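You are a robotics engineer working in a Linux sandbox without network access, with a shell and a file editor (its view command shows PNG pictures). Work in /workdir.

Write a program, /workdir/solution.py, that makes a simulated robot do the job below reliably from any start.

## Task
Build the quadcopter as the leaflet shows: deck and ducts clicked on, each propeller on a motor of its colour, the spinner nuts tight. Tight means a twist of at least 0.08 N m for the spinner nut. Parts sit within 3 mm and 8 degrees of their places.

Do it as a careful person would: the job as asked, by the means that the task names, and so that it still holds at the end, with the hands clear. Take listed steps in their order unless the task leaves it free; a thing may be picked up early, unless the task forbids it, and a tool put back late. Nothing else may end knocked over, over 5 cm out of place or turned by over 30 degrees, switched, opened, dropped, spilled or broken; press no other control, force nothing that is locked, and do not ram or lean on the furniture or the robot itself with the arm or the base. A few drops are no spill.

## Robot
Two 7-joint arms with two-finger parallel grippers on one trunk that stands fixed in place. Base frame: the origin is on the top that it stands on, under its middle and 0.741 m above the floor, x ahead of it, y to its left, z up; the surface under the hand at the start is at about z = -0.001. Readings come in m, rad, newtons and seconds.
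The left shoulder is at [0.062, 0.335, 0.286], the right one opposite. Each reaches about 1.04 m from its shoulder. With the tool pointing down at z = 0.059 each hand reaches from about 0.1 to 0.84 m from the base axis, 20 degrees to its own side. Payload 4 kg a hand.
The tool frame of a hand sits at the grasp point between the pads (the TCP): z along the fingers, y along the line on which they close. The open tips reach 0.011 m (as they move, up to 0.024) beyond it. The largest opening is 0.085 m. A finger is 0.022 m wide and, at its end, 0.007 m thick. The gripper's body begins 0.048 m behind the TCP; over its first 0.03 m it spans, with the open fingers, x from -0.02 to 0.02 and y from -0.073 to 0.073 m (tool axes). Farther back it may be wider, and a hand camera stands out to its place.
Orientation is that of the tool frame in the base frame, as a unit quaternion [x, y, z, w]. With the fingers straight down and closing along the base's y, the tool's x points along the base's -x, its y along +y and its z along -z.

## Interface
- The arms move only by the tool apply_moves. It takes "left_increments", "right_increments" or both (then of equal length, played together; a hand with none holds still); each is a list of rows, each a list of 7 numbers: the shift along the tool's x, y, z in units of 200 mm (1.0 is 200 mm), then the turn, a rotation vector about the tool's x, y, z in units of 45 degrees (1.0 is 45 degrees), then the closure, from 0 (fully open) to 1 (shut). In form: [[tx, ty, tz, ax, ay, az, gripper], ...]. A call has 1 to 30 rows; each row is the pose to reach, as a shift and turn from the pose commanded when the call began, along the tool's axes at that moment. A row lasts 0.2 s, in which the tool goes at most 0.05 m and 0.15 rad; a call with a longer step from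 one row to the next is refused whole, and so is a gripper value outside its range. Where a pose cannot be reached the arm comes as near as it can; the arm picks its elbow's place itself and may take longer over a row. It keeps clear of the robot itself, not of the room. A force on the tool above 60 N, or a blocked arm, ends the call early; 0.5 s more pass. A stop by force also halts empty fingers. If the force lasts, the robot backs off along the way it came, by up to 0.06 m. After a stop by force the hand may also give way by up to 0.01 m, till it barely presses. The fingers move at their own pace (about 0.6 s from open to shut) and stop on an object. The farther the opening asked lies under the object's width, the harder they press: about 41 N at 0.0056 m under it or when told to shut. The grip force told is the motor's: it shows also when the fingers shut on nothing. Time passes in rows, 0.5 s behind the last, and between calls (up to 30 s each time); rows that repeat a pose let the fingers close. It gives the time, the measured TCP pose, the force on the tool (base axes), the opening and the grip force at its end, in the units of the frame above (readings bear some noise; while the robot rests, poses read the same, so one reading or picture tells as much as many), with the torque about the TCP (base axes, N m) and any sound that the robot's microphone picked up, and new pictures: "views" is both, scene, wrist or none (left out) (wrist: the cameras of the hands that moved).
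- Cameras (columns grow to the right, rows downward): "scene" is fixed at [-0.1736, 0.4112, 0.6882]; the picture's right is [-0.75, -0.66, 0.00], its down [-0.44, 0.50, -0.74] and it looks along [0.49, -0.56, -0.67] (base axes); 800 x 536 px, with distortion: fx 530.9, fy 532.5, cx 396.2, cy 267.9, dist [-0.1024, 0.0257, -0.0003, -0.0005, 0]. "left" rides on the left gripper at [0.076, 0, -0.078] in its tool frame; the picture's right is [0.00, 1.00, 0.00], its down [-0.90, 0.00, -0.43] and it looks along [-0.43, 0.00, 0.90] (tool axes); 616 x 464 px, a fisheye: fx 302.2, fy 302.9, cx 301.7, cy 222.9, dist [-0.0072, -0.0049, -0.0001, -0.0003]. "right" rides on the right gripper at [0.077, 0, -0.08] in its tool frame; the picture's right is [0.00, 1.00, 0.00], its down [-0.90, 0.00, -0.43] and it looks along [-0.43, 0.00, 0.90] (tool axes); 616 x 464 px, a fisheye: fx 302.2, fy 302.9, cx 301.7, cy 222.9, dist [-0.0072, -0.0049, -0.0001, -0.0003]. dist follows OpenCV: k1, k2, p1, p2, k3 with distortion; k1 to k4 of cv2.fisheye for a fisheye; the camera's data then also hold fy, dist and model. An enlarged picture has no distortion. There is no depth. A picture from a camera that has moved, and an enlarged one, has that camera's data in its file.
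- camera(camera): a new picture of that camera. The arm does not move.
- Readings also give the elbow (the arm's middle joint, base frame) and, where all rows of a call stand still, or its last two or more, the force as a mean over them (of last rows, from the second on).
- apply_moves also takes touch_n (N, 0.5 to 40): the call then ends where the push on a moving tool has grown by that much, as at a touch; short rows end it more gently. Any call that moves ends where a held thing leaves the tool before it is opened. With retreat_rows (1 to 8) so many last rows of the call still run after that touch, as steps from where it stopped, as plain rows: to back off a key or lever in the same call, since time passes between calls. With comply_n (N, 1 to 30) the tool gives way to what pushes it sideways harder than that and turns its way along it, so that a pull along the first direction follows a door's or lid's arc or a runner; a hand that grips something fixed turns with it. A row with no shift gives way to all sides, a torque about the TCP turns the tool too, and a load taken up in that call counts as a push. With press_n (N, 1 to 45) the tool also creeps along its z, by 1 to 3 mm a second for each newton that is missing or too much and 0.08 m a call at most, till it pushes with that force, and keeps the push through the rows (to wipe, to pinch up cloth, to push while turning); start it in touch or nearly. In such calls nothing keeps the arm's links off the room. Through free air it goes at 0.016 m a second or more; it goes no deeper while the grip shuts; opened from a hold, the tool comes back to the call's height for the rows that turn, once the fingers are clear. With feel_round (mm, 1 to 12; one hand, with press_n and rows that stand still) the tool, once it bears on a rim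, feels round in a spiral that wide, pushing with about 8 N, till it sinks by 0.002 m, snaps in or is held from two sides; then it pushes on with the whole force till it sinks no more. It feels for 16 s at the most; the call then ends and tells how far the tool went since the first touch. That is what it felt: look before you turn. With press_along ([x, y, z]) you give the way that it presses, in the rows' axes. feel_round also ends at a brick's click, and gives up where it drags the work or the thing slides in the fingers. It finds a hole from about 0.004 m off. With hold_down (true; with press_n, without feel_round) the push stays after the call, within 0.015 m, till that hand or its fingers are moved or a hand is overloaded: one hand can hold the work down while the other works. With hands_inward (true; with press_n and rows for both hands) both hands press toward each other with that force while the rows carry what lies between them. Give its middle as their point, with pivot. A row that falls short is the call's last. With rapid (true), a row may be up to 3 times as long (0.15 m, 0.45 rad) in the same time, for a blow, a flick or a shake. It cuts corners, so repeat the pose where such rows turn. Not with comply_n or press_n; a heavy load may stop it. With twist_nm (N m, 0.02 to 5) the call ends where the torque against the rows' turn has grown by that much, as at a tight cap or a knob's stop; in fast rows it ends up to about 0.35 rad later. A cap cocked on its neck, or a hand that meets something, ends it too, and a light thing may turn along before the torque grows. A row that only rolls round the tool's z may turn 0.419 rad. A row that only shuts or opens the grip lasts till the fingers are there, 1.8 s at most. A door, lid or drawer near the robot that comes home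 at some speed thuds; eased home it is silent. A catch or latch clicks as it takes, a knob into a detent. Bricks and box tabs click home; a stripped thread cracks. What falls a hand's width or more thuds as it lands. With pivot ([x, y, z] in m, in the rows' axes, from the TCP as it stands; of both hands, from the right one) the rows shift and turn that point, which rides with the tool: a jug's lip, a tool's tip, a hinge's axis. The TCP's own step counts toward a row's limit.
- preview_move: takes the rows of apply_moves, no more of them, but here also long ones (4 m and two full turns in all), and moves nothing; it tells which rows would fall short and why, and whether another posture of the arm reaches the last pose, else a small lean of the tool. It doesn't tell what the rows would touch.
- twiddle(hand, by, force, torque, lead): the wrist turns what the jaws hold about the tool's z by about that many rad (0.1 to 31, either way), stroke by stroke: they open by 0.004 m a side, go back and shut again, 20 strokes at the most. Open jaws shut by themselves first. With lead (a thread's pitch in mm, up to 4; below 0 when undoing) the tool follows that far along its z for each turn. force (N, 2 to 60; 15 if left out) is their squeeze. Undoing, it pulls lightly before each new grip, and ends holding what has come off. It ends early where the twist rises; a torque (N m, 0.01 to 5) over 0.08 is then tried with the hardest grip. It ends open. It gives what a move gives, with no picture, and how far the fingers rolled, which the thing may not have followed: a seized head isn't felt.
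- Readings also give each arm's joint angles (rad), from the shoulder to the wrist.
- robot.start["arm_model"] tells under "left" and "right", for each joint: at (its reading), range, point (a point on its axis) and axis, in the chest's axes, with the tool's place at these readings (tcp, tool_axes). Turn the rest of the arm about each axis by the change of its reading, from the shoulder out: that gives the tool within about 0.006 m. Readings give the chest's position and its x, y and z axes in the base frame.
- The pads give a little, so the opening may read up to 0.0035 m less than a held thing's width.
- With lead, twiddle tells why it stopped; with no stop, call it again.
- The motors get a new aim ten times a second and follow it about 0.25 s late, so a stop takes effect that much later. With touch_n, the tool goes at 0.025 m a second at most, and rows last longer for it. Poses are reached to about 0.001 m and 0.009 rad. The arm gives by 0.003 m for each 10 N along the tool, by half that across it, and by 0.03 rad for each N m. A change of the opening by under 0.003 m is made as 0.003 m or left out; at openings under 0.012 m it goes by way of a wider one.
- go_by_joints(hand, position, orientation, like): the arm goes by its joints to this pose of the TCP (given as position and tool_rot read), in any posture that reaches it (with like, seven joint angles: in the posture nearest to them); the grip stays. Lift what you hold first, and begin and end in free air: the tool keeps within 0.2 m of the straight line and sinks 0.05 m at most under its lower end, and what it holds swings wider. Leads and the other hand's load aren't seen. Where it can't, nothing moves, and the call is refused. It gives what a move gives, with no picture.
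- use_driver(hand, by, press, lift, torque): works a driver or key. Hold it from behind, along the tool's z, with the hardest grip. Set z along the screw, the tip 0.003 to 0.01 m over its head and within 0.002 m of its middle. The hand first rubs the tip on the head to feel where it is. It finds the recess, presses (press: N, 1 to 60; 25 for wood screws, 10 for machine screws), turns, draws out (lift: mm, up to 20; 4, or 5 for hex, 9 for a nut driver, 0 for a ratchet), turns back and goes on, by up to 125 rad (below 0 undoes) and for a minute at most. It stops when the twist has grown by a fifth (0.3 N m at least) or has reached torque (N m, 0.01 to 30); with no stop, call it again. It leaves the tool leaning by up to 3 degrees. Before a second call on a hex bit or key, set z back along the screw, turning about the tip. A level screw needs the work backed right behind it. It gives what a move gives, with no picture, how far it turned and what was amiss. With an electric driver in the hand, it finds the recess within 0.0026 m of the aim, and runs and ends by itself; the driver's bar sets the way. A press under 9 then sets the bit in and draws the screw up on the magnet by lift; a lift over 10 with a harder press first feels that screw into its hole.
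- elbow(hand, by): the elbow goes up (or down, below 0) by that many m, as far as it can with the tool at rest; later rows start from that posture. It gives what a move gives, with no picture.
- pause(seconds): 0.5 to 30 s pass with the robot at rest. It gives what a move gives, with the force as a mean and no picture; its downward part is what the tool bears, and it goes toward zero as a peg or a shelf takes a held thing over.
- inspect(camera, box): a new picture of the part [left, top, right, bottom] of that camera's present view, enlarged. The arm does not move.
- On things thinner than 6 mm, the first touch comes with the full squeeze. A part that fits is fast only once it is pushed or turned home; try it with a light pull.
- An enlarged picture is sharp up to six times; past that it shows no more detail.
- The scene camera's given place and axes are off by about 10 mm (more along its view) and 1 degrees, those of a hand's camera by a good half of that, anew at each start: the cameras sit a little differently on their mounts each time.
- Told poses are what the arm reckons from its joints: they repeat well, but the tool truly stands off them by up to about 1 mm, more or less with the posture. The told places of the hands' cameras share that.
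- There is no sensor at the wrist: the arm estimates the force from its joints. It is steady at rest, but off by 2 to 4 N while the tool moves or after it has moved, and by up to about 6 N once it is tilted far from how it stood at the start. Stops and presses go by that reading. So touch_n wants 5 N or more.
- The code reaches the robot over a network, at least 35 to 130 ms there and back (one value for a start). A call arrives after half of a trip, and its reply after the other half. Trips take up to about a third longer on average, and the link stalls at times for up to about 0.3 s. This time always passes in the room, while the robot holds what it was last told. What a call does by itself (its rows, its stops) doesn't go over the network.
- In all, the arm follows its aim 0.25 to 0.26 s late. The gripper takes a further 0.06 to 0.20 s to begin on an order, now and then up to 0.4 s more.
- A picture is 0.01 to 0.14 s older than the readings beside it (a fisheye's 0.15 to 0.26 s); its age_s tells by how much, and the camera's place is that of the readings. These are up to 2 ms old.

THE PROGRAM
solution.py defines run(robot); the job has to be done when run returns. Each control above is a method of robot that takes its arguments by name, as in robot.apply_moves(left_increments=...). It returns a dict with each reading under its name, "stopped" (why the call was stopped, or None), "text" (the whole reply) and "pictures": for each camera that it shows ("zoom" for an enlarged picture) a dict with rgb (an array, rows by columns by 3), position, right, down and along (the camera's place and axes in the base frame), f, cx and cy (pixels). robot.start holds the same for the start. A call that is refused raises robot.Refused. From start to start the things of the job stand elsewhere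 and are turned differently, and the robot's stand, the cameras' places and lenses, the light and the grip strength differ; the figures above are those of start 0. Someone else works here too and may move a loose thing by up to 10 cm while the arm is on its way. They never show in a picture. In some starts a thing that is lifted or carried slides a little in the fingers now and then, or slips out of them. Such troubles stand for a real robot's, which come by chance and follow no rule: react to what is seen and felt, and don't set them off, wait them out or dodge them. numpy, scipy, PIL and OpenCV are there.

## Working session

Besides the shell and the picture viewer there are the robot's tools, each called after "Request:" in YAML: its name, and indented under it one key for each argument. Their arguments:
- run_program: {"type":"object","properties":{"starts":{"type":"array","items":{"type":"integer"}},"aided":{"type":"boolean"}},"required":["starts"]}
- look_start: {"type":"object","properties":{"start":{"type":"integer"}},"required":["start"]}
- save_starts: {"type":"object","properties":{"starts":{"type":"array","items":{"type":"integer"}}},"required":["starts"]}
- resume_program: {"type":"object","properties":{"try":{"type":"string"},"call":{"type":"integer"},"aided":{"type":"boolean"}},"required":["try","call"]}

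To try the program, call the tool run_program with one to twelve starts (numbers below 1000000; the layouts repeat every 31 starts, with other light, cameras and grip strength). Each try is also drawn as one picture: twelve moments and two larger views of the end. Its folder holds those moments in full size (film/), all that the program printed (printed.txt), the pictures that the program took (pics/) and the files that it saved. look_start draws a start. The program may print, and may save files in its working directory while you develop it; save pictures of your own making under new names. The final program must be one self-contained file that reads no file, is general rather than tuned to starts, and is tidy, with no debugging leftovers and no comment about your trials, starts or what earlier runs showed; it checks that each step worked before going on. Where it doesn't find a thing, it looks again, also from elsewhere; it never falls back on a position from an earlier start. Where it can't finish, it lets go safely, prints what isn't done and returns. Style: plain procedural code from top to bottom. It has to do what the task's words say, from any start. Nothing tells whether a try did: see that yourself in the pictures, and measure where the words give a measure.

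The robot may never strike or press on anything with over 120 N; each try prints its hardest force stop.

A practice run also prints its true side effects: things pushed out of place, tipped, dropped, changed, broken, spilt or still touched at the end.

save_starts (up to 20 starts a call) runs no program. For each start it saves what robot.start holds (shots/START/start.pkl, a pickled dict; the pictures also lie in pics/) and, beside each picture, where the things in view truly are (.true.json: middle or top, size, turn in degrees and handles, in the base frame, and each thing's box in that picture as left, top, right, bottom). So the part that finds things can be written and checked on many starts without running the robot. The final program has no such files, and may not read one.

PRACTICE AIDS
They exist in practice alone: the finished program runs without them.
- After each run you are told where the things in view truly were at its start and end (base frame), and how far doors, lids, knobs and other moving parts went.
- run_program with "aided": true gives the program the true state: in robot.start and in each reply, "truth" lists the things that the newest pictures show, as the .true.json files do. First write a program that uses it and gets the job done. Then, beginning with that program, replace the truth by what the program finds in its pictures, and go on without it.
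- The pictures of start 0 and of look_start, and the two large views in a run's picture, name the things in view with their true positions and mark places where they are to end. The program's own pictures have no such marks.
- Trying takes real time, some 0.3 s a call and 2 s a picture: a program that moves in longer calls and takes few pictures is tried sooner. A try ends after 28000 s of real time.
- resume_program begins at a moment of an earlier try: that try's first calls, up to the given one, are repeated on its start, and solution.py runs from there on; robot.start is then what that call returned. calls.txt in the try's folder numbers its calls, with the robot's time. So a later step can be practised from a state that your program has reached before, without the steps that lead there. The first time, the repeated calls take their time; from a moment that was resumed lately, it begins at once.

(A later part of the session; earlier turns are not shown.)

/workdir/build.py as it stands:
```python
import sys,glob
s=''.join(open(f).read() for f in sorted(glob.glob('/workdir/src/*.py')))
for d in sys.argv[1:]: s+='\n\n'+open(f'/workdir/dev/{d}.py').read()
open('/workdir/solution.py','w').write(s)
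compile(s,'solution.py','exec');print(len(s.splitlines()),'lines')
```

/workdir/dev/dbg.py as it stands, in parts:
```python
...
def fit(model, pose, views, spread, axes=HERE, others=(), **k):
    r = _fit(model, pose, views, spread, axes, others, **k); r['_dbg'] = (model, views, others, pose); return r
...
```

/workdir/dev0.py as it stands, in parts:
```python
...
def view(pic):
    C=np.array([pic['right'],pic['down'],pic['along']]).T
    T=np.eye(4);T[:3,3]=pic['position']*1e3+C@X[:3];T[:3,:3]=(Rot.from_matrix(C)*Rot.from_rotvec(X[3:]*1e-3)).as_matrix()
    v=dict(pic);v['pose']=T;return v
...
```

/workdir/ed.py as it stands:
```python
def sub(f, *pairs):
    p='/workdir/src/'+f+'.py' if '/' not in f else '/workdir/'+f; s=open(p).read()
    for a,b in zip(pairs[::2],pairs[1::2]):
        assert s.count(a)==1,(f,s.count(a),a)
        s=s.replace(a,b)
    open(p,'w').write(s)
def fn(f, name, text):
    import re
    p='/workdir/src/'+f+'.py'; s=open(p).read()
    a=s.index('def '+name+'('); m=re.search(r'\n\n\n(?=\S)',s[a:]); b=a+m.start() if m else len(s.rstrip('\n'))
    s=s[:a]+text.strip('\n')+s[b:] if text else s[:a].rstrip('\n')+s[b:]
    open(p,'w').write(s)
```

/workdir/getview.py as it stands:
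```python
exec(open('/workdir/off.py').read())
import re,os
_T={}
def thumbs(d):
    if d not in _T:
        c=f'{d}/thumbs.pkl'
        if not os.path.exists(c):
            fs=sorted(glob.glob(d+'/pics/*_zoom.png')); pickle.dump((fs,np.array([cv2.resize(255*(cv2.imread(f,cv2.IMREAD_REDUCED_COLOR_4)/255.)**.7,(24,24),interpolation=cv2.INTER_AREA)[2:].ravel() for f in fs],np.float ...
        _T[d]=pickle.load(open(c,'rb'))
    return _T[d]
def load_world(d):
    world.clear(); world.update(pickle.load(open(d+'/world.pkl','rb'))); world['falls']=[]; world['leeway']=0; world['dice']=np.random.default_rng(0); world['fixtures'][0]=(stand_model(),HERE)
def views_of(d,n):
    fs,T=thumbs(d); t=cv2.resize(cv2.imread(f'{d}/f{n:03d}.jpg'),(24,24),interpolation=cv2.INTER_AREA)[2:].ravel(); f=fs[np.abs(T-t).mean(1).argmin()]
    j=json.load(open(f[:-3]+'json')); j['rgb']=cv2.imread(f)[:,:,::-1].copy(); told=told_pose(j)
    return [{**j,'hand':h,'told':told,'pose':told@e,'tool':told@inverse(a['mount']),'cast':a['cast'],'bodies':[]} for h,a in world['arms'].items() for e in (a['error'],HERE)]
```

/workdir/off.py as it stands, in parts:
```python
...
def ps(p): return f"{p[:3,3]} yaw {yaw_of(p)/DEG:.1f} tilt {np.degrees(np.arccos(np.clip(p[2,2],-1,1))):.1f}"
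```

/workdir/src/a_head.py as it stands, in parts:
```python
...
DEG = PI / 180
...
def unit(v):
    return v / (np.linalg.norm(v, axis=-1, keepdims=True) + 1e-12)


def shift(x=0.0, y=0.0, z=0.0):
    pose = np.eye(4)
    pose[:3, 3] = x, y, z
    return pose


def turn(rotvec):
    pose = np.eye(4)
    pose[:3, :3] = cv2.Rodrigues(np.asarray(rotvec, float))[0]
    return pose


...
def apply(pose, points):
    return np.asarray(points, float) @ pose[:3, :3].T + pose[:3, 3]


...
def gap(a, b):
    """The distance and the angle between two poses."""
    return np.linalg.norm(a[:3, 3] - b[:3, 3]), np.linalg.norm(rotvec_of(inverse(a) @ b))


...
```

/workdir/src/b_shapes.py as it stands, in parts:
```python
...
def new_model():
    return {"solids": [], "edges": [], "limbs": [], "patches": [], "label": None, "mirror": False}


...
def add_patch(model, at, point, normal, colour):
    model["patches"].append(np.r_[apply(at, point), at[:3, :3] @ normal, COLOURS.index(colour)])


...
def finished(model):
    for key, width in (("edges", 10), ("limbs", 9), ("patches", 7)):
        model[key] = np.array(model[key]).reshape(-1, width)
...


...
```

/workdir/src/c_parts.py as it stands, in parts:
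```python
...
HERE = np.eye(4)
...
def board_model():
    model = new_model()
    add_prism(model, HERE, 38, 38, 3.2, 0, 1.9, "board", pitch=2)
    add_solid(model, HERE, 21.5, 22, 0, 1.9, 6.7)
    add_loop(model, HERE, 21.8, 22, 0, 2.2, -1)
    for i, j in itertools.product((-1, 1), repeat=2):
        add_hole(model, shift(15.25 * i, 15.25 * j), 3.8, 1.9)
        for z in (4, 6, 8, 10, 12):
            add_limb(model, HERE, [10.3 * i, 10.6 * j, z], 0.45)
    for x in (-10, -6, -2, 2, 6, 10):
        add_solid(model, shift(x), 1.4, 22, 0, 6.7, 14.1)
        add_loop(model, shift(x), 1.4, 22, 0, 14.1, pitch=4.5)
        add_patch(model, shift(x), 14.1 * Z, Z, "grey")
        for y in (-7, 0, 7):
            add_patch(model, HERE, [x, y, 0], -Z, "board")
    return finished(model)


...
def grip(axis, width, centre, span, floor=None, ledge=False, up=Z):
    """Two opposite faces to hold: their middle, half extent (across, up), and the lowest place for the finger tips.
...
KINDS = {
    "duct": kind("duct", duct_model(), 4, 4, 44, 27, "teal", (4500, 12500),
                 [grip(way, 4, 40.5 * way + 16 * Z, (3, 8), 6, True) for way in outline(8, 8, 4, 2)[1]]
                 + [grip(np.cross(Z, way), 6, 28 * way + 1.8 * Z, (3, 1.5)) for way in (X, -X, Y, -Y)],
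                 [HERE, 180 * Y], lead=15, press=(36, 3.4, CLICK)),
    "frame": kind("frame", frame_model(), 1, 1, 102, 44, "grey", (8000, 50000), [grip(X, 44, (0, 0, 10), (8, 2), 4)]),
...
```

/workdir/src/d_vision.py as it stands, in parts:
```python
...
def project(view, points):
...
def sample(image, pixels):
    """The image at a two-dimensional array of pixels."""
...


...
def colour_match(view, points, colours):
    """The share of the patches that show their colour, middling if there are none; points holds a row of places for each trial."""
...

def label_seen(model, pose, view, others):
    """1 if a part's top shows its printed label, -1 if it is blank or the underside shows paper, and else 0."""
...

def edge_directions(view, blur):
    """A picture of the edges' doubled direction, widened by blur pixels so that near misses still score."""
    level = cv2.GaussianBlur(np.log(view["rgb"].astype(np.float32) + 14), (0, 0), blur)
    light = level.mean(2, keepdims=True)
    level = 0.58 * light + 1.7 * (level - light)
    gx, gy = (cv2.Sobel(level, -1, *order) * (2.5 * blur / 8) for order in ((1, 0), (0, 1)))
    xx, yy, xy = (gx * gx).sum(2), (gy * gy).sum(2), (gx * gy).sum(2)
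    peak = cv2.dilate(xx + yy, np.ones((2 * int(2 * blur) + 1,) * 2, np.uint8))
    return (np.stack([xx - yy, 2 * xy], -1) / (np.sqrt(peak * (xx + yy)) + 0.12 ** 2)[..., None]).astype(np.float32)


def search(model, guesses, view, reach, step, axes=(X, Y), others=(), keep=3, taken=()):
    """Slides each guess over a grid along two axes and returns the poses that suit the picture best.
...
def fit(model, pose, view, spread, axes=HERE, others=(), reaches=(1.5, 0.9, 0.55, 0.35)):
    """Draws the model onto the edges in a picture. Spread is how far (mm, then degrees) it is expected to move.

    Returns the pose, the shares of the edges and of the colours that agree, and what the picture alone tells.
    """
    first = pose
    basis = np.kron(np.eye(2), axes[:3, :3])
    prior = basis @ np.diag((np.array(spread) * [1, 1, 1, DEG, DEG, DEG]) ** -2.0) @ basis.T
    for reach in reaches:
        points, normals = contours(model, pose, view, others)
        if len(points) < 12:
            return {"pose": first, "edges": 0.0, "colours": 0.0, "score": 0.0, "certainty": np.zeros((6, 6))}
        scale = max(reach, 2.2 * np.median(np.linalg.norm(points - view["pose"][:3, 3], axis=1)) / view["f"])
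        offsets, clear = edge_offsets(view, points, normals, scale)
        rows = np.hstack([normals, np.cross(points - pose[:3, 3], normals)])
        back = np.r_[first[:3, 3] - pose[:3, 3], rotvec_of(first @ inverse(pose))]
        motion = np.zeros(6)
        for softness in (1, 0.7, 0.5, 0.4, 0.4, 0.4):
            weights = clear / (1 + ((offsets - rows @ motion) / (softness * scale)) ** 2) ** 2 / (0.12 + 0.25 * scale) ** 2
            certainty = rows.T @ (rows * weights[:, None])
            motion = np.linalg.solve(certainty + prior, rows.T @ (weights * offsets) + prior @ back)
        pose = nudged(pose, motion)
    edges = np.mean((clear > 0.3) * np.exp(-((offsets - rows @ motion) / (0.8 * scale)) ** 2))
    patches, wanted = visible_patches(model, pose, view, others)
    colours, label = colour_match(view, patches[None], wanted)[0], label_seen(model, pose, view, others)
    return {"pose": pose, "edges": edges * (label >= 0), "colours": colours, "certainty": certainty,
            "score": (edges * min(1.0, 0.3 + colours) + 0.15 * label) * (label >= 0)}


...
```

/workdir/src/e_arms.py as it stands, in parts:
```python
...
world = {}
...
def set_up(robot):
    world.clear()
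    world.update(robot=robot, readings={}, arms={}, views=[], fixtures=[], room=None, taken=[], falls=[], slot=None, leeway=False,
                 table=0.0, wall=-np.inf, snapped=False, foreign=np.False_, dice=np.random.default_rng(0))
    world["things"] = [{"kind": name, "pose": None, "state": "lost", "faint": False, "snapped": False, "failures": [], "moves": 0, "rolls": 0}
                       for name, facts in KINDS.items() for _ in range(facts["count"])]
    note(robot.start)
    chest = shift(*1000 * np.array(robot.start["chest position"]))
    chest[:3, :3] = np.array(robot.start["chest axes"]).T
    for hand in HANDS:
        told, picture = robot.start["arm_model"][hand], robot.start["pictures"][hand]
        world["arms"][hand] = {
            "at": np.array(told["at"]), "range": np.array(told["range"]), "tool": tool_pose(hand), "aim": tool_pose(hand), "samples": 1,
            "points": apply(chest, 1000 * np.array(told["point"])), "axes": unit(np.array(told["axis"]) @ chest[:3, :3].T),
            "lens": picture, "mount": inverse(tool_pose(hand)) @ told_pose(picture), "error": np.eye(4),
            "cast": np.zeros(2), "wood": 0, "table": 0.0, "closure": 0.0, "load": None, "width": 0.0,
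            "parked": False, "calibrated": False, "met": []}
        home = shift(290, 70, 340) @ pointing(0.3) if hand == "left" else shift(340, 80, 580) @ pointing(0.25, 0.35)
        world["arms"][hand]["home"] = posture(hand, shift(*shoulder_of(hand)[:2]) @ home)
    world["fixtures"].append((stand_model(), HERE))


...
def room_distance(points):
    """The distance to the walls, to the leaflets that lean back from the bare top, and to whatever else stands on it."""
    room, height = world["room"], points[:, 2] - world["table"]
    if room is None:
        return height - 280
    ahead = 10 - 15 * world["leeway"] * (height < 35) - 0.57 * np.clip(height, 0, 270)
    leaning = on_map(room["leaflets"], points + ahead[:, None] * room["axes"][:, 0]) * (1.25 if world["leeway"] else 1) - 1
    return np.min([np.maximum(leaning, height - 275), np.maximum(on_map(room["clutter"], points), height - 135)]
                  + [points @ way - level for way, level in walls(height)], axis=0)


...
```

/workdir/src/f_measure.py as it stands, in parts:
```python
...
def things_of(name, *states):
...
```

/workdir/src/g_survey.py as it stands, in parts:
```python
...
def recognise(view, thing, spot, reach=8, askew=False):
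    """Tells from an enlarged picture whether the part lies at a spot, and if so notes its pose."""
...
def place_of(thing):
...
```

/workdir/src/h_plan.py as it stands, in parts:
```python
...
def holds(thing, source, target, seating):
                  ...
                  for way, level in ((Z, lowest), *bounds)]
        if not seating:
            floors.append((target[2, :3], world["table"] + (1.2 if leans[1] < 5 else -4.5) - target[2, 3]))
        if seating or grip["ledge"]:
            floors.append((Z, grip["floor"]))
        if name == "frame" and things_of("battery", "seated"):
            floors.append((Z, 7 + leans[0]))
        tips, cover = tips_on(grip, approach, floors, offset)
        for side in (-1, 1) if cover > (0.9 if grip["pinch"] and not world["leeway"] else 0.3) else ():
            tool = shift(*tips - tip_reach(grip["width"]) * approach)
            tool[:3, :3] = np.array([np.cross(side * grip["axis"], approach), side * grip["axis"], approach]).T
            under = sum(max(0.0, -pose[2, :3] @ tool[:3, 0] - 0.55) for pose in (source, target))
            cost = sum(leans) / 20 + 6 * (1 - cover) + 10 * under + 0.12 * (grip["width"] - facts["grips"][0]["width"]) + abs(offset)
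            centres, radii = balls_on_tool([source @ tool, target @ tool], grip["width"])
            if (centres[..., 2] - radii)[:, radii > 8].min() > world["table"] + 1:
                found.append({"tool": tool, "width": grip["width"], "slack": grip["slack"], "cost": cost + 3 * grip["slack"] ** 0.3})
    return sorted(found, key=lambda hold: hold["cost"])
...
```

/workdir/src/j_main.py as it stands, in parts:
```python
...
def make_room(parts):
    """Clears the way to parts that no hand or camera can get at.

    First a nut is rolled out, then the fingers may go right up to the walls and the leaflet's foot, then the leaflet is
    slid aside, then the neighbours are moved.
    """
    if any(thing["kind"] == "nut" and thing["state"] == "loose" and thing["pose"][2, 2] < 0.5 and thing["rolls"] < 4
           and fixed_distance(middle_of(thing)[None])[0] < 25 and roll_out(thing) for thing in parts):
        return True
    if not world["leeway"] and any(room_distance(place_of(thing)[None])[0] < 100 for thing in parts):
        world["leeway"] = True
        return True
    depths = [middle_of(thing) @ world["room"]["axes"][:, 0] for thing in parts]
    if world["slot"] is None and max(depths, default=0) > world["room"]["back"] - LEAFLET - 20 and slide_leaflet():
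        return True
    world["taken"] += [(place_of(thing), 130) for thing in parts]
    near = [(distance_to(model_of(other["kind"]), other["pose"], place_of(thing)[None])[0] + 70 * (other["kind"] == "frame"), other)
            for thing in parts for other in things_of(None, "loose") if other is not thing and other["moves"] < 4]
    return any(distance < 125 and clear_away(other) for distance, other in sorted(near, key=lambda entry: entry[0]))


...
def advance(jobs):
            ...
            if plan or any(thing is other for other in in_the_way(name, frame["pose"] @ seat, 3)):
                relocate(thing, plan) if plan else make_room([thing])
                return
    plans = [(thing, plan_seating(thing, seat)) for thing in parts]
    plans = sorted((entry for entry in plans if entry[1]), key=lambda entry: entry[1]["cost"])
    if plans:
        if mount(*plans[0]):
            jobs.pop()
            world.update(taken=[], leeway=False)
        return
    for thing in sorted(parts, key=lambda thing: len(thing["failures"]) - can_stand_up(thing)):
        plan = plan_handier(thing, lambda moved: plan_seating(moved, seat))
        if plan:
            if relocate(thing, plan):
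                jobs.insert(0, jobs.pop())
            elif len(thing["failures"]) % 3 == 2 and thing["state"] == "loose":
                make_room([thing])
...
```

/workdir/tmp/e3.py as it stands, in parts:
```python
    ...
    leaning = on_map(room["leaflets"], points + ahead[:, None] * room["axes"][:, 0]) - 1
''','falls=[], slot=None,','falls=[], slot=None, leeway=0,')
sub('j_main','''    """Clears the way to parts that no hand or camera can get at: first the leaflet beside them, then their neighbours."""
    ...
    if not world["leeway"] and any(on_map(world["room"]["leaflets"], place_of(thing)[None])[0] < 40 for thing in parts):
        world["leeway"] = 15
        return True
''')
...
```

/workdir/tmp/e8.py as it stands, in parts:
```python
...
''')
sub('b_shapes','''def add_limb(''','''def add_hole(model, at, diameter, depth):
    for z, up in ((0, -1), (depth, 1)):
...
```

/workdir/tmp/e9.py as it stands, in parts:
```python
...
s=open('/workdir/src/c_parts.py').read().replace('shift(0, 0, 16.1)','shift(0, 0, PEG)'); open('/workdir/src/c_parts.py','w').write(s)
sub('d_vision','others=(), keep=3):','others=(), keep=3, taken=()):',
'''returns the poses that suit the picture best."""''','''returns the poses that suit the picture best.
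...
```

```bash
cd /workdir && cp -r src src_bak15 && python3 - <<'E'
exec(open('ed.py').read())
sub('b_shapes', '"label": None, "mirror": False}', '"label": None, "fins": None, "mirror": False}')
sub('c_parts', '''            add_patch(model, HERE, [x, y, 0], -Z, "board")
    return finished(model)''', '''            add_patch(model, HERE, [x, y, 0], -Z, "board")
    return finished({**model, "fins": np.mgrid[-8:8.1:0.5, -8:8.1:0.5, 14:15].T[0]})''')
sub('d_vision', '''def edge_directions(view, blur):''', '''def fins_askew(model, pose, view):
    """Whether a picture shows the fins of a heat sink running across those of the model."""
    if model["fins"] is None or unit(view["pose"][:3, 3] - pose[:3, 3]) @ pose[:3, 2] < 0.4:
        return False
    light = np.log(sample(view["rgb"], project(view, apply(pose, model["fins"]))).max(2) + 14.0)
    return np.abs(np.diff(light.mean(1))).sum() > 2 * np.abs(np.diff(light.mean(0))).sum()


def edge_directions(view, blur):''',
'''    colours, label = colour_match(view, patches[None], wanted)[0], label_seen(model, pose, view, others)
''', '''    colours = colour_match(view, patches[None], wanted)[0]
    label = label_seen(model, pose, view, others) - int(fins_askew(model, pose, view))
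''')
E
python3 build.py dbg; cat off.py; cat > tmp/fins.py <<'E'
exec(open('/workdir/getview.py').read())
import sys
for d in sorted(sum((glob.glob('runs/'+g) for g in sys.argv[1:]),[])):
    if not os.path.exists(d+'/world.pkl'): continue
    load_world(d); out=[]
    for l in open(d+'/log.txt'):
        m=re.search(r'fit (\d+) board e(\S+) c(\S+) ok \[(.*?)\] yaw (\S+) tilt (\S+)',l)
        if not m or float(m[6])>3: continue
        pose=shift(*np.array(m[4].split(),float))@turn(Z*float(m[5])*DEG); model=KINDS['board']['model']
        vs=views_of(d,int(m[1])); fs=[fit({**model,'fins':None},pose,v,(2,2,1,1,1,2)) for v in vs]
        k=int(np.argmax([f['edges']-0.05*gap(f['pose'],pose)[0] for f in fs])); v,pose=vs[k],fs[k]['pose']
        light = np.log(sample(v["rgb"], project(v, apply(pose, model["fins"]))).max(2) + 14.0)
        out.append('%.1f'%(np.abs(np.diff(light.mean(0))).sum()/np.abs(np.diff(light.mean(1))).sum())+('?' if fs[k]['edges']<0.55 else ''))
    print(d[5:],*out,flush=True)
E
(python3 tmp/fins.py '049_*' & python3 tmp/fins.py '044_*' & python3 tmp/fins.py '043_*' & python3 tmp/fins.py '042_*' & wait) 2>&1 | sort
```

```text
2564 lines
import pickle,glob,json,sys,time
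exec(''.join(open(f).read() for f in sorted(glob.glob('/workdir/src/*.py'))))
class FakeRobot:
    class Refused(Exception):pass
    def __init__(s,n): s.start=pickle.load(open(f'/workdir/shots/{n}/start.pkl','rb'))
NAMES = {'orange propeller': 'orange', 'small camera': 'camera', 'quadcopter frame': 'frame', 'spinner nut': 'nut', 'flight battery': 'battery',
          'flight board': 'board', 'propeller duct': 'duct', 'battery deck': 'deck', 'green propeller': 'green'}
np.set_printoptions(suppress=True, precision=2, linewidth=170)
def truth_pose(t):
    k = NAMES[t['name']]; c = 1000 * np.array(t['centre']); foot = 1000 * t['foot_top_z'][0]
    p = shift(c[0], c[1], foot) @ turn(Z * t['yaw'] * DEG)
    if k == 'nut' and t['tilt'] > 45: p = p @ KINDS['nut']['rests'][0]
    if k == 'camera': p = p @ shift(0, 5.5, 0)
    return k, p
def truth(n):
    out={}
    for f in glob.glob(f'/workdir/shots/{n}/pics/*.true.json'):
        for t in json.load(open(f))['things']: out[(t['name'],tuple(t['centre']))]=t
    return list(out.values())
def ps(p): return f"{p[:3,3]} yaw {yaw_of(p)/DEG:.1f} tilt {np.degrees(np.arccos(np.clip(p[2,2],-1,1))):.1f}"
042_start104 44.5 47.5 31.3 26.6 9.4 27.1 26.9 16.6 13.5 13.7 13.6 42.4
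042_start52 43.0 1.9 2.0 15.0 33.2 55.1 22.0 30.0 29.9 29.0 27.9 59.9
042_start56 26.4 26.7 62.9 60.6 16.3 25.4 25.5 23.2 15.6 14.0 13.8 20.0
042_start59 31.1 31.4 27.9 31.1 9.1 9.1 9.6 21.7
042_start60 34.6 36.7 44.1 52.2 10.2 60.3 18.8 20.8 51.1 46.0 49.4 135.6
042_start61 44.2 40.9 25.0 29.0 8.2 8.5 8.8 20.2
042_start63 40.4 39.5 50.6 61.3 34.0 43.9 46.0 43.7 46.2 118.7
042_start65 23.4 24.9 60.2 58.6 19.2 19.4 19.9 81.1
042_start74 55.0 53.1 117.5 123.1 37.6 16.1 16.4 4.2 5.3 6.2 16.2
042_start77 40.8 40.5 50.3 35.7 52.3 51.4 49.8 155.5
042_start82 1.9 61.9 30.4 72.5 55.2 12.5 14.0 13.4 16.3
042_start87 46.4 43.0 86.3 57.6 14.5 13.2 9.2 18.3 15.4 15.5 31.4 32.6 34.8 16.2
043_start126 38.9 39.1 19.6 33.0 40.0 32.4 27.2 5.2 9.0 10.4 20.3
043_start62 75.6 37.1 24.4 33.0 28.7 29.9 26.1 19.5
043_start66 23.2 23.5 44.9 52.5 47.5 47.6 50.9 48.3 121.2
043_start69 36.4 39.1 7.1 6.1 6.7 10.9 12.0 7.0? 7.6? 10.6
043_start70 46.6 47.4 31.8 48.2 16.7 15.5 15.5 66.4
043_start71 75.4 60.3 77.1 88.4 16.5 15.5 17.7 21.1
043_start72 19.0 19.4 37.3 44.4 77.3 39.2 44.6 42.0 39.8 75.9
043_start75 57.3 56.2 34.1 43.2 41.6 41.1 42.1 118.6
043_start94 56.2 56.6 31.5 27.7 20.2 45.4 18.1 17.8 6.5 7.7 7.3 15.1
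043_start96 23.5 23.9 61.5 56.7 18.2 20.0 20.0 80.8
043_start98 59.7 58.3 7.5 5.5 2.6 4.9 9.9? 12.6
043_start99 40.8 42.5 15.0 16.0 5.1 9.4 12.4? 13.0
044_start105 54.6 163.4 150.3 50.4 48.6 50.7 116.9
044_start108 31.8 34.0 51.8 35.1 40.6 42.3 43.3 107.6
044_start112 63.9 60.7 5.7 4.2 3.6 3.8 18.9 9.2 23.2 23.2 23.4 23.9 31.5
044_start113 63.2 32.8 33.4 38.4 87.8 92.3 14.9 15.1 15.3 16.1
044_start125 54.4 51.5 53.3 36.7 20.6 81.8 17.5 14.9 4.9 5.4 6.2 20.9
044_start135 61.1 61.2 26.7 22.7 4.6 29.4 26.8 23.5 15.6 15.8 14.8 46.8
044_start156 41.0 39.4 66.9 42.2 87.7 18.4 17.4 4.9 5.6 6.3 6.9 18.6
044_start76 53.3 56.1 20.8 13.8 4.8 6.8 7.3 18.8
044_start78 19.5 19.7 25.5 20.7 19.3 17.0 26.4 23.9
044_start79 39.5 36.2 11.1 6.4 6.5 6.0 6.7 14.4
044_start80 44.6 43.1 31.5 34.2 33.5 30.8 29.0 15.4 36.4 20.1 27.7 29.6
044_start83 22.4 50.3 50.3 27.5 34.1 9.0 10.3 11.7 21.3
049_start1009 44.4 49.2 15.1 8.1 5.3 6.5 8.2 18.3
049_start1040 19.0 19.0 16.2 11.9 10.8 12.0 12.7 19.4
049_start1071 22.2 23.8 55.7 66.5 70.9 14.6 29.8 29.5 24.9 17.0 17.3 17.6 50.7
049_start1091 41.2 42.1 24.1 31.6 32.8 52.3 32.6 38.2 22.7 22.8 25.6 36.5
049_start118 55.3 54.8 100.9 99.5 26.6 31.4 31.7 35.6 20.0 18.9 19.9 25.5
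049_start53 27.5 25.5 37.5 37.0 14.5 15.8 15.3 18.7
049_start54 44.2 43.8 25.9 23.4 20.4 20.6 23.2 36.4
049_start55 45.8 44.1 47.5 45.3 49.5 64.4 78.6 53.6 14.7 15.1 15.5 14.5 15.9
049_start57 44.2 47.0 57.7 68.3 18.7 19.0 20.0 28.5
049_start58 43.7 41.6 43.7 36.6 0.0 0.1 0.1 0.2? 0.2 0.2? 0.1
049_start90 33.0 31.4 22.3 20.9 5.2 7.2 8.5 16.3
049_start91 48.5 49.8 49.9 50.7 57.1 22.3 18.1 5.9 6.3 7.3 19.0
```

```bash
cd /workdir && cat > tmp/fins2.py <<'E'
exec(open('/workdir/getview.py').read())
d='runs/049_start58'; load_world(d)
v=views_of(d,63)[2]; th=things_of('board')[0]; th['state']='lost'; world['falls']=[('board',np.array([594,-352,37.]))]
t=time.time(); print(recognise(v,th,np.array([595.1,-346.84,-0.66])), ps(th['pose']), time.time()-t)
E
python3 tmp/fins2.py
```

```text
True [ 594.85 -347.16   -7.85] yaw 94.6 tilt 1.7 2.094374656677246
```

```bash
cd /workdir && python3 - <<'E'
exec(open('ed.py').read())
sub('e_arms', 'slot=None, leeway=False,', 'slot=None, leeway=0,',
 'ahead = 10 - 15 * world["leeway"] * (height < 35)', 'ahead = 10 - 15 * bool(world["leeway"]) * (height < 35)')
sub('h_plan', '(0.9 if grip["pinch"] and not world["leeway"] else 0.3)', '(0.9 if grip["pinch"] and world["leeway"] < 2 else 0.3)')
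sub('j_main', '''    First a nut is rolled out, then the fingers may go right up to the walls and the leaflet's foot, then the leaflet is
    slid aside, then the neighbours are moved.
''', '''    First a nut is rolled out, then the fingers may go right up to the walls and the leaflet's foot, then the leaflet is
    slid aside, then the very edges of the pads may be used, then the neighbours are moved.
''', '''        world["leeway"] = True
''', '''        world["leeway"] = 1
''', '''    world["taken"] += [(place_of(thing), 130) for thing in parts]
''', '''    if world["leeway"] == 1:
        world["leeway"] = 2
        return True
    world["taken"] += [(place_of(thing), 130) for thing in parts]
''', 'world.update(taken=[], leeway=False)', 'world.update(taken=[], leeway=0)')
E
cat dry.py; cat dryall.sh; cat worlds.txt | tr '\n' ' '; nproc
```

```text
exec(open('/workdir/off.py').read())
V='-v' in sys.argv
def setj(hand,j):
    t=forward(hand,j)[0][0]; R=world['readings']
    R[hand+'_joint angles']=list(j); R[hand+'_position']=t[:3,3]/1000; R[hand+'_tool_rot']=Rotation.from_matrix(t[:3,:3]).as_quat()
    world['arms'][hand]['aim']=t
    c,r=arm_balls(hand,j,opening_of(hand)); d=(room_distance(c[0,:-12])-r[:-12])
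    st=[]; f=sys._getframe()
    while f: st.append(f.f_code.co_name); f=f.f_back
    if 'slide_leaflet' not in st:
        S['wall']=min(S['wall'],d.min())
        if d.min()<0: print('   WALL %.0f'%d.min(),r[d.argmin()],c[0,d.argmin()].round(),st[2:6])
def swing(hand,joints,pose=None):
    S['t']+=0.8+np.abs(joints-joints_of(hand)).max()/0.35; setj(hand,joints); return True
def send(hand,poses,**o):
    j=joints_of(hand); arm=world['arms'][hand]; S['t']+=0.6+0.2*len(poses)
    for pose in poses[::-3][::-1]:
        for _ in range(4):
            tool, points, axes = (v[0] for v in forward(hand, j))
            e = np.r_[(pose[:3, 3] - tool[:3, 3]) / 1000, rotvec_of(pose @ inverse(tool))]
            J = np.hstack([np.cross(axes, tool[:3, 3] - points) / 1000, axes]).T
            j=j+J.T@np.linalg.solve(J@J.T+1e-6*np.eye(6),e)
    world['readings'][hand+'_opening']=(arm['width']-1 if arm['load'] else 85.5*(1-arm['closure']))/1000
    setj(hand,j); world['snapped']=world['snapped'] or 'press_n' in o
    return {'stopped':None}
sight=still_there=lambda *a:True
sight_load=lambda *a:True
holding=lambda hand:bool(world['arms'][hand]['load'])
def tighten(hand): S['t']+=150; return True
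def check_seat(hand,thing,seat): thing['pose']=things_of('frame')[0]['pose']@seat; return 0.
survey=lambda:None
meets_body=lambda *a:False
def find_lost():
    for t in things_of(None,"lost"):
        if t["pose"] is not None: t["state"]="loose"
look_round=lambda t:None
def take_stock(hand):
    S['log'].append('s:SLIDE'); R=world['room']; L=R['leaflets']==0; side=CELLS@R['axes'][:,1]
    R['leaflets']=ndimage.distance_transform_edt(~((L|ndimage.shift(L,SLIDE/CELL*R['axes'][:2,1],order=0))&(side>world['slot'])),(0.87*CELL,CELL))
def wrapf(n):
    f=globals()[n]
    def g(*a,**k):
        t=time.time(); src=ps(a[0]['pose']) if isinstance(a[0],dict) else ''; r=f(*a,**k)
        if n=='travel':
            if not r: pickle.dump((world,a),open('tmp/route_%s_%d.pkl'%(S['dir'].split('start')[-1],min(3,S['log'].count('!travel'))),'wb')); S['log'].append('!travel'); V and print('   travel FAILED',a[0],ps(a[1]))
        elif a[1] is not None:
            S['log'].append(('' if n=='mount' else n[0]+':')+a[0]['kind'][:4]+('~' if a[1]['slack'] else '.')+a[1]['hand'][0]+('' if r else '!')); world['leeway'] and n=='relocate' and S['log'].append('lee:%.0f'%a[1]['width'])
            V and print(n,a[0]['kind'],a[1]['hand'],src,'->',ps(a[1]['target']),'hold',ps(a[1]['tool']),r)
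        return r
    globals()[n]=g
_ro=roll_out
def roll_out(t):
    r=_ro(t); r and S['log'].append('s:ROLL'+'+'*bool(world['leeway'])); return r
for n in ('mount','relocate','travel','shove'):
    if n in globals(): wrapf(n)
def load(d):
    world.clear(); world.update(pickle.load(open(f'{d}/world.pkl','rb'))); world.setdefault('taken',[]); world.setdefault('foreign',np.False_); world['slot']=None; world['leeway']=0; world['falls']=[]; world['dice']=np.random.default_rng(0); S['dir']=d
    for k in ('inside','leaflets','clutter'):
        if world['room'][k].shape[0]==300: world['room'][k]=np.pad(world['room'][k],((40,0),(10,0)),mode='edge')[:330,:440]
    for t in world['things']: t.setdefault('faint',False); t.setdefault('snapped',False); t.setdefault('moves',0); t.setdefault('rolls',0)
    for a in world['arms'].values(): a.setdefault('met',[])
    world['fixtures']=[(stand_model(),HERE)]+[f[:2] for f in world['fixtures'][1:]]
    if len(world['fixtures'])>1:
        R=world['room']; cl=(R['clutter']==0)&~(distance_to(*world['fixtures'][1][:2],CELLS.reshape(-1,3)).reshape(CELLS.shape[:2])<40); R['clutter']=CELL*ndimage.distance_transform_edt(~cl)
    S.update(t=0,wall=1e3,log=[])
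S={}
if __name__=='__main__':
  for d in [a for a in sys.argv[1:] if a[0]!='-']:
    load(d); t=time.time(); lost=[t_['kind'] for t_ in things_of(None,'lost')]
    missing=[]; idle=0
    for jobs in [list(s) for s in STEPS]:
        idle=-1
        for _ in range(12+8*len(jobs)):
            n=len(S['log'])
            if jobs: advance(jobs)
            idle=idle+1 if len(S['log'])==n else 0
            if idle>len(jobs)+1 or sum('!' in l for l in S['log'][-8:])==8: break
        find_lost()
        if jobs: pickle.dump((world,jobs),open('tmp/stuck_%s_%s.pkl'%(d.split('start')[-1],jobs[0][0]),'wb'))
        missing+=[(j,[t_['pose'][:2,3].round().tolist() for t_ in things_of(j,'loose')]) for j in {j[0] for j in jobs}]
    print(d[-8:],'LOST' if lost else '',lost or '','MISSING' if missing else 'ok',missing or '','cpu %d robot %d wall %.0f'%(time.time()-t,S['t'],S['wall']),' '.join(l for l in S['log'] if V or ':' in l and 'r:nut' not in l or '!' in l),'nut moves',sum('r:nut' in l for l in S['log']),flush=True)
export OMP_NUM_THREADS=1 OPENBLAS_NUM_THREADS=1; cd /workdir; cat worlds.txt | xargs -P2 -n1 timeout 900 python3 dry.py 2>&1
runs/036_start22 runs/036_start23 runs/036_start24 runs/036_start26 runs/036_start27 runs/042_start104 runs/042_start52 runs/042_start56 runs/042_start59 runs/042_start60 runs/042_start61 runs/042_start63 runs/042_start65 runs/042_start74 runs/042_start77 runs/042_start82 runs/042_start87 runs/043_start126 runs/043_start62 runs/043_start66 runs/043_start69 runs/043_start70 runs/043_start71 runs/043_start72 runs/043_start75 runs/043_start94 runs/043_start96 runs/043_start98 runs/043_start99 runs/044_start105 runs/044_start108 runs/044_start112 runs/044_start113 runs/044_start125 runs/044_start135 runs/044_start156 runs/044_start76 runs/044_start78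 runs/044_start79 runs/044_start80 runs/044_start83 2
```

```bash
cd /workdir && cat build.py && python3 build.py && awk '{ if (length($0) > 130) c++; if (length($0) > 140) d++; if (length($0)>m) m=length($0) } END {print c, d, m}' solution.py; python3 -m pyflakes solution.py 2>&1 | head; python3 - <<'E'
import ast,re
s=open('/workdir/solution.py').read(); t=ast.parse(s)
for n in t.body:
    names=[n.name] if isinstance(n,ast.FunctionDef) else [x.id for tg in getattr(n,'targets',[]) for x in ast.walk(tg) if isinstance(x,ast.Name)]
    for k in names:
        c=len(re.findall(r'\b'+k+r'\b',s))
        if c<2: print('unused',k)
for f in ast.walk(t):
    if isinstance(f,ast.FunctionDef):
        st={x.id for x in ast.walk(f) if isinstance(x,ast.Name) and isinstance(x.ctx,ast.Store)}|{a.arg for a in f.args.args}
        ld={x.id for x in ast.walk(f) if isinstance(x,ast.Name) and isinstance(x.ctx,ast.Load)}
        if st-ld-{'_'}: print(f.name,st-ld-{'_'})
print([l for l in s.split('\n') if '#' in l and not l.startswith('# ---')])
E
(export OMP_NUM_THREADS=1 OPENBLAS_NUM_THREADS=1; ls -d runs/049_start* runs/042_start104 runs/042_start59 runs/042_start63 runs/042_start65 runs/043_start69 runs/043_start70 runs/043_start98 runs/044_start113 runs/044_start112 runs/044_start135 runs/044_start78 runs/044_start80 runs/044_start79 | xargs -P2 -n1 timeout 900 python3 dry.py > tmp/dry2.txt 2>&1 &)
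```

```text
import sys,glob
s=''.join(open(f).read() for f in sorted(glob.glob('/workdir/src/*.py')))
for d in sys.argv[1:]: s+='\n\n'+open(f'/workdir/dev/{d}.py').read()
open('/workdir/solution.py','w').write(s)
compile(s,'solution.py','exec');print(len(s.splitlines()),'lines')
2426 lines
43 5 147
python3.13: No module named pyflakes
unused run
solve_mount {'hand'}
[]
```

```bash
cd /workdir && awk '{ if (length($0) > 120) c++ } END {print c}' solution.py; for f in src/*.py; do awk -v f=$(basename $f .py) '{ if (length($0) > 130) print f":"NR": "$0 }' $f; done; which black ruff yapf autopep8
```

```text
108
c_parts:183:     skin = np.vstack([-0.01 * Z, model["edges"][:, :3]] + [limb[:3] + limb[6] * outline(8, 8, 4, 0.3)[1] for limb in model["limbs"]])
c_parts:185:     skewed = [grip(np.cos(a) * Y + np.sin(a) * Z, 16.3 + 9.3 * abs(a), (0, 0, 9.5), (8, 1.5), 3, up=X) for a in np.r_[-30, -15, 15, 30] * DEG]
c_parts:195: def kind(title, model, count, symmetry, radius, height, colours, area, grips, rests=(HERE,), lead=0.0, slant=0, proud=0.0, press=None):
c_parts:204:              "colours": colours.split(), "area": area, "grips": grips, "lead": lead, "slant": slant, "proud": proud, "press": press}
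d_vision:80:     """The share of the patches that show their colour, middling if there are none; points holds a row of places for each trial."""
e_arms:49:     world["things"] = [{"kind": name, "pose": None, "state": "lost", "faint": False, "snapped": False, "failures": [], "moves": 0, "rolls": 0}
e_arms:57:             "at": np.array(told["at"]), "range": np.array(told["range"]), "tool": tool_pose(hand), "aim": tool_pose(hand), "samples": 1,
e_arms:154:         balls += [(0, side * 45, -77, 15), (0, side * (half / 2 + 10), -58, 20), (0, side * 23, -85, 22), (57, side * 30, -155, 22)]
e_arms:252:                 room[near] = np.minimum(room[near], distance_to(KINDS[thing["kind"]]["model"], thing["pose"], points[near]) - berth)
e_arms:328:     ends, rival, opening, load = [joints_of(hand), goal], joints_of(other_hand(hand)), opening_of(hand), world["arms"][hand]["load"]
e_arms:334:         return np.c_[hand_room(hand, tools, opening, load, (), 10, rival), arm_room(hand, path, 10, rival), height], tools[:, :3, 3]
e_arms:383:     return {f"{hand}_increments": [np.r_[step[:3, 3] / 200, rotvec_of(step) / (PI / 4), arm["closure"]].tolist() for step in steps]}
e_arms:437:     if np.linalg.norm(places - np.linspace(places[0], places[-1], 9), axis=1).max() > 140 or places[:, 2].min() < places[::8, 2].min() - 30:
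f_measure:122:     return any(fallen == name and np.linalg.norm((place - spot)[:2]) < (2000 if name == "nut" else 500) for fallen, place in world["falls"])
f_measure:211:     stands = [shift(*middle) @ pointing(bearing + yaw * DEG, tilt * DEG) @ shift(-aside, 0, -height) for yaw, tilt, aside, height in
g_survey:150:     tilted = [(turn(way * tilt * DEG), z) for way in ways for tilt, z in ((18, 0), (18, 14), (18, 30), (36, 0), (36, 16), (54, 3))]
g_survey:172:             guesses += [shift(*centre) @ turn(Z * yaw) @ shift(*-middle) @ rest for yaw in np.arange(0, period, 1.8 * step / facts["radius"])]
g_survey:180:     if not agrees(found, 0.55 + 0.1 * askew + (0.5 if expected else 1.2) / facts["radius"]) or found["colours"] < 0.35 + 0.2 * askew:
g_survey:243:         joints = {hand: clear_posture(hand, [stand], 85, world["arms"][hand]["load"], berth=20 if world["arms"][hand]["calibrated"] else 35),
g_survey:280:         spots = [room["axes"] @ [depth, room["right"] + 110 + 220 * k, world["table"]] for k in range(4) for depth in depths[::(-1) ** k]]
g_survey:360:         if travel("right", shift(*shoulder_of("right")[:2]) @ shift(260, 270, 610) @ pointing(yaw * DEG, 22 * DEG) @ shift(0, 0, 310)):
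h_plan:18:     spots = grip["centre"] + (shares[:, None, None] * grip["span"][0] * across + shares[:, None] * grip["span"][1] * upward).reshape(-1, 3)
h_plan:44:         floors = [(way @ source[:3, :3], level - way @ source[:3, 3] + abs(way @ source[:3, :3] @ grip["axis"]) * (grip["width"] / 2 + 11))
h_plan:57:             cost = sum(leans) / 20 + 6 * (1 - cover) + 10 * under + 0.12 * (grip["width"] - facts["grips"][0]["width"]) + abs(offset)
h_plan:60:                 found.append({"tool": tool, "width": grip["width"], "slack": grip["slack"], "cost": cost + 3 * grip["slack"] ** 0.3})
h_plan:73:     if joints is None or hand_room(hand, [poses[0] @ shift(0, 0, -back) for back in range(3, 40, 3)], opening, ignore=[thing]).min() < 0:
h_plan:75:     return np.abs(joints) @ [0, 0, 2, 0, 0.5, 0, 0.3] + 1.5 * max(0.0, abs(joints[3] - 1.6) - 0.6) + 5 * max(0.0, 0.4 - abs(joints[5]))
h_plan:113:     return np.min([room_distance(points), brink] + [distance_to(model, pose, points) for model, pose in world["fixtures"]], axis=0)
h_plan:173:     poses = sorted((pose for pose, room in zip(poses, spare) if room > least), key=lambda pose: abs(gap(pose, here)[0] - away))[:400]
h_plan:174:     return sorted(poses, key=lambda pose: len(in_the_way("frame", pose)) + abs(gap(pose, here)[0] - away) / 150 + gap(pose, here)[1])
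h_plan:211:             for plan in plan_setting(thing, some, [target for target in targets if max(gap(target, thing["pose"]) / np.array([20, 0.3])) > 1])[:4]:
h_plan:225:         halfway = [shift(0, 0, z) @ lying(facts, turn(way * lean * DEG)) for lean in (51, 61) for z in (12, 24) for way in (X, -X, Y, -Y)]
i_work:25:     """The tool's pose for a hold. Close by the arm's base it is turned aside and set deeper; the fingers then turn the part along."""
i_work:27:     grasps = [shift(*0.2 * abs(a) * ahead) @ turned(thing["kind"], thing["pose"], Z * a * DEG) @ hold for a in (0, -7, 7, -14, 14)]
i_work:54:     arm.update(load=(thing, shift(*(inverse(tool_pose(hand)) @ grasp)[:3, 3] * [1, 0, 1]) @ inverse(hold)), aslant=plan["slack"] > 0,
i_work:111:         if world["arms"][hand]["calibrated"] and clear_posture(hand, poses, 0, ignore=[nut]) is not None and park(other_hand(hand)):
i_work:133:         start, end = (corner @ shift(70, aside, 136) @ pointing(yaw * DEG, tilt * DEG) @ shift(0, 0, -7) for aside in (-24, SLIDE - 13.5))
i_work:208:     stands = [(hand, seat @ shift(0, 0, level + tip_reach(opening) + 6) @ pointing(k * PI / 2)) for hand in HANDS for k in range(4)]
j_main:12:             rest = min(KINDS[thing["kind"]]["rests"], key=lambda rest: angle_between(rest[2, :3], thing["source"][2, :3]) + rest[2, 3] / 99)
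j_main:55:     return relocate(thing, plan_handier(thing, lambda moved: np.linalg.norm(place_of(moved) - place) > 60 and can_stand_up(moved)))
j_main:72:     spread = (0.3, 0.3, 2, 0.3, 0.3, 5) if thing["kind"] == "nut" else (1, 1, 1 if KINDS[thing["kind"]]["press"] else 0.1, 2, 2, 5)
j_main:154:     near = [(distance_to(model_of(other["kind"]), other["pose"], place_of(thing)[None])[0] + 70 * (other["kind"] == "frame"), other)
j_main:162:     return any(map(clear_away, sorted(others, key=lambda thing: (thing["kind"] == "frame", -ease_of(place_of(thing)[None]).min()))))which: no black in (/usr/local/sbin:/usr/local/bin:/usr/sbin:/usr/bin:/sbin:/bin)
which: no ruff in (/usr/local/sbin:/usr/local/bin:/usr/sbin:/usr/bin:/sbin:/bin)
which: no yapf in (/usr/local/sbin:/usr/local/bin:/usr/sbin:/usr/bin:/sbin:/bin)
which: no autopep8 in (/usr/local/sbin:/usr/local/bin:/usr/sbin:/usr/bin:/sbin:/bin)
```

```bash
cd /workdir && cat > wrap.py <<'E'
import ast,io,tokenize,glob,re,sys
W=120
def candidates(src,row):
    stack=[]; out=[]; prev=None
    for t in tokenize.generate_tokens(io.StringIO(src).readline):
        if t.start[0]>row: break
        if t.start[0]==row and prev is not None and prev.end[0]==row and t.start[1]>prev.end[1] and t.type not in (tokenize.NEWLINE,tokenize.NL):
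            pr={'for':0,'if':1,'else':1.2,'or':1.5,'and':2,'+':3,'-':3,'>':3.5,'<':3.5,'@':4,'*':4,'&':3,'|':3,'/':4.5}.get(t.string) if t.type in (tokenize.OP,tokenize.NAME) else None
            if t.string=='-' and src.split('\n')[row-1][t.end[1]]!=' ' or t.string=='*' and src.split('\n')[row-1][t.end[1]]!=' ': pr=None
            if prev.string==',' and not (stack and stack[-1][2]): pr=0.8
            if pr is not None: out.append((len(stack),pr,prev.end[1],t.start[1],stack[-1][0] if stack else None,stack[-1][1] if stack else None))
        if t.string=='for' and stack: stack[-1][2]=True
        if t.string=='in' and stack: stack[-1][2]=False
        if t.type==tokenize.OP and t.string in '([{': stack.append([t.end[1],t.string=='[' and prev.end==t.start and prev.string not in '([{' and prev.string not in ('r_','c_'),False])
        if t.type==tokenize.OP and t.string in ')]}': stack.pop()
        prev=t
    return out,len(stack)
for f in sorted(glob.glob('/workdir/src/*.py')):
    src=open(f).read(); tree=ast.dump(ast.parse(src)); row=0
    while row<len(src.split('\n')):
        row+=1; L=src.split('\n'); l=L[row-1]
        if len(l)<=W: continue
        opts=[]; cs,left=candidates(src,row)
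        for d,pr,a,b,col,index in cs:
            if index: continue
            if d: new=[l[:a],' '*col+l[b:]]
            else:
                m=re.match(r'(\s*(?:return |if |elif |while |[^=]*? [+|&-]?= ))',l)
                if not m or left or a<m.end() or l.lstrip().startswith('for '): continue
                tail=l[b:-1]+'):' if l.endswith(':') else l[b:]+')'
                new=[m[1]+'('+l[m.end():a],' '*(m.end()+1)+tail]
            if max(map(len,new))<=W: opts.append((3*d+pr+(1.0 if not d else 0)+(4 if not d and pr==0.8 else 0)+(2 if len(new[1].strip())<14 else 0)-a/200,new))
        if not opts: print('BY HAND',f[-11:],l); continue
        c,new=min(opts); L[row-1:row]=new; src='\n'.join(L)
        print('%.0f'%c,*new,sep='\n') if c>float(sys.argv[1]) else None
    assert ast.dump(ast.parse(src))==tree,f
    if '-w' in sys.argv: open(f,'w').write(src)
E
python3 wrap.py 5
```

```text
6
    return [{**main, "axis": apply(turn(Z * a), main["axis"]),
             "slack": main["width"] * (np.cos(a) - 1) + length * abs(np.sin(a))}
5
    skin = np.vstack([-0.01 * Z, model["edges"][:, :3]] + [limb[:3] + limb[6] * outline(8, 8, 4, 0.3)[1]
                                                           for limb in model["limbs"]])
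8
                  box_grips(21.6, 22, (0, 0, 9), (10, 4), 5, True) + [grip(axis, 38, (0, 0, 1), (8, 1))
                                                                      for axis in (X, Y)],
BY HAND d_vision.py     """The share of the patches that show their colour, middling if there are none; points holds a row of places for each trial."""
6
    grid = np.array([a * axes[0] + b * axes[1] for a in ticks
                     for b in ticks if np.hypot(a, b) <= reach + step])[:, None]
6
            score[np.linalg.norm(project(view, guess[:3, 3] + grid[:, 0]) - project(view, place),
                                 axis=1) * pixel < 7] = 0
5
            weights = (clear / (1 + ((offsets - rows @ motion) / (softness * scale)) ** 2) ** 2
                       / (0.12 + 0.25 * scale) ** 2)
6
    world["things"] = [{"kind": name, "pose": None, "state": "lost", "faint": False, "snapped": False, "failures": [],
                        "moves": 0, "rolls": 0}
10
    steps[..., :3, :3] = Rotation.from_rotvec((change[..., None]
                                               * arm["axes"]).reshape(-1, 3)).as_matrix().reshape(-1, 7, 3, 3)
BY HAND c/e_arms.py     """Joint angles that put the tool at the pose, or None: like some given ones, or else with the elbow up and swivelled."""
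BY HAND c/e_arms.py     """For rows of joint angles: the centres of the balls that fill the arm, and their radii; the last twelve are its base."""
BY HAND c/e_arms.py     """The distance to the walls, to the leaflets that lean back from the bare top, and to whatever else stands on it."""
BY HAND c/e_arms.py     """For rows of joint angles: the room that the arm's links have; postures in which it has met something are barred."""
BY HAND c/e_arms.py     """Joint angles for the first of some nearby poses, from which the arm's links stay clear in all of them; or None."""
BY HAND c/e_arms.py     """Postures to head for from either end of a way, by turns: first above and behind the ends, then ever farther off."""
5
    return {f"{hand}_increments": [np.r_[step[:3, 3] / 200, rotvec_of(step) / (PI / 4), arm["closure"]].tolist()
                                   for step in steps]}
BY HAND c/e_arms.py     """Bars the posture in which an arm has met something. What it meets high up and beyond the right shoulder is the wall."""
6
        reply = note(world["robot"].go_by_joints(hand=hand, position=(pose[:3, 3] / 1000).tolist(),
                                                 like=joints.tolist(),
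BY HAND _measure.py     """Learns how far a camera's colours are off, from the picture that shows most of the wooden top before the robot."""
BY HAND _measure.py     """A picture from the hand's camera, or of a box in its view. Pictures come late, so the hand must not have stirred."""
6
        joints = {hand: clear_posture(hand, [stand], 85, world["arms"][hand]["load"],
                                      berth=20 if world["arms"][hand]["calibrated"] else 35),
6
        if travel("right", shift(*shoulder_of("right")[:2]) @ shift(260, 270, 610) @ pointing(yaw * DEG, 22 * DEG)
                  @ shift(0, 0, 310)):
6
    spots = grip["centre"] + (shares[:, None, None] * grip["span"][0] * across
                              + shares[:, None] * grip["span"][1] * upward).reshape(-1, 3)
6
    best = np.argmax(cover - 0.01 * np.abs((tips - grip["centre"]) @ edge - offset)
                     + 0.002 * np.minimum(depth.min(1), 3))
7
        floors = [(way @ source[:3, :3],
                   level - way @ source[:3, 3] + abs(way @ source[:3, :3] @ grip["axis"]) * (grip["width"] / 2 + 11))
6
                found.append({"tool": tool, "width": grip["width"], "slack": grip["slack"],
                              "cost": cost + 3 * grip["slack"] ** 0.3})
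6
    return np.min([room_distance(points), brink] + [distance_to(model, pose, points)
                                                    for model, pose in world["fixtures"]], axis=0)
BY HAND c/h_plan.py     """Poses of the frame in which a hand can work and turn over every seat; first those about so far from where it is."""
5
    return sorted(poses, key=lambda pose: len(in_the_way("frame", pose)) + abs(gap(pose, here)[0] - away) / 150
                  + gap(pose, here)[1])
7
    costs = [(way, target,
              strain(way["hand"], thing, shift(0, 0, 2.5) @ target, way, min(85, way["width"] + way["slack"] + 12)))
7
            for plan in plan_setting(thing, some, [target for target in targets
                                                   if max(gap(target, thing["pose"]) / np.array([20, 0.3])) > 1])[:4]:
BY HAND c/h_plan.py     """The ways to set a part down that bring it nearer to upright; a flat one on its back is leant so that it falls over."""
BY HAND c/h_plan.py     """A way to stand a part upright where suits is true; or else to stand it anywhere, or lay it where it can be stood up."""
BY HAND c/i_work.py     """The tool's pose for a hold. Close by the arm's base it is turned aside and set deeper; the fingers then turn the part along."""
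6
    stands.sort(key=lambda entry: gap(frame["pose"] @ entry[1], tool_pose(entry[0]))[1]
                + 4 * world["arms"][entry[0]]["parked"])
7
    return relocate(thing, plan_handier(thing, lambda moved: np.linalg.norm(place_of(moved) - place) > 60
                                        and can_stand_up(moved)))
9
    near = [(distance_to(model_of(other["kind"]), other["pose"], place_of(thing)[None])[0]
             + 70 * (other["kind"] == "frame"), other)
7
    return any(map(clear_away,
                   sorted(others, key=lambda thing: (thing["kind"] == "frame", -ease_of(place_of(thing)[None]).min()))))
```

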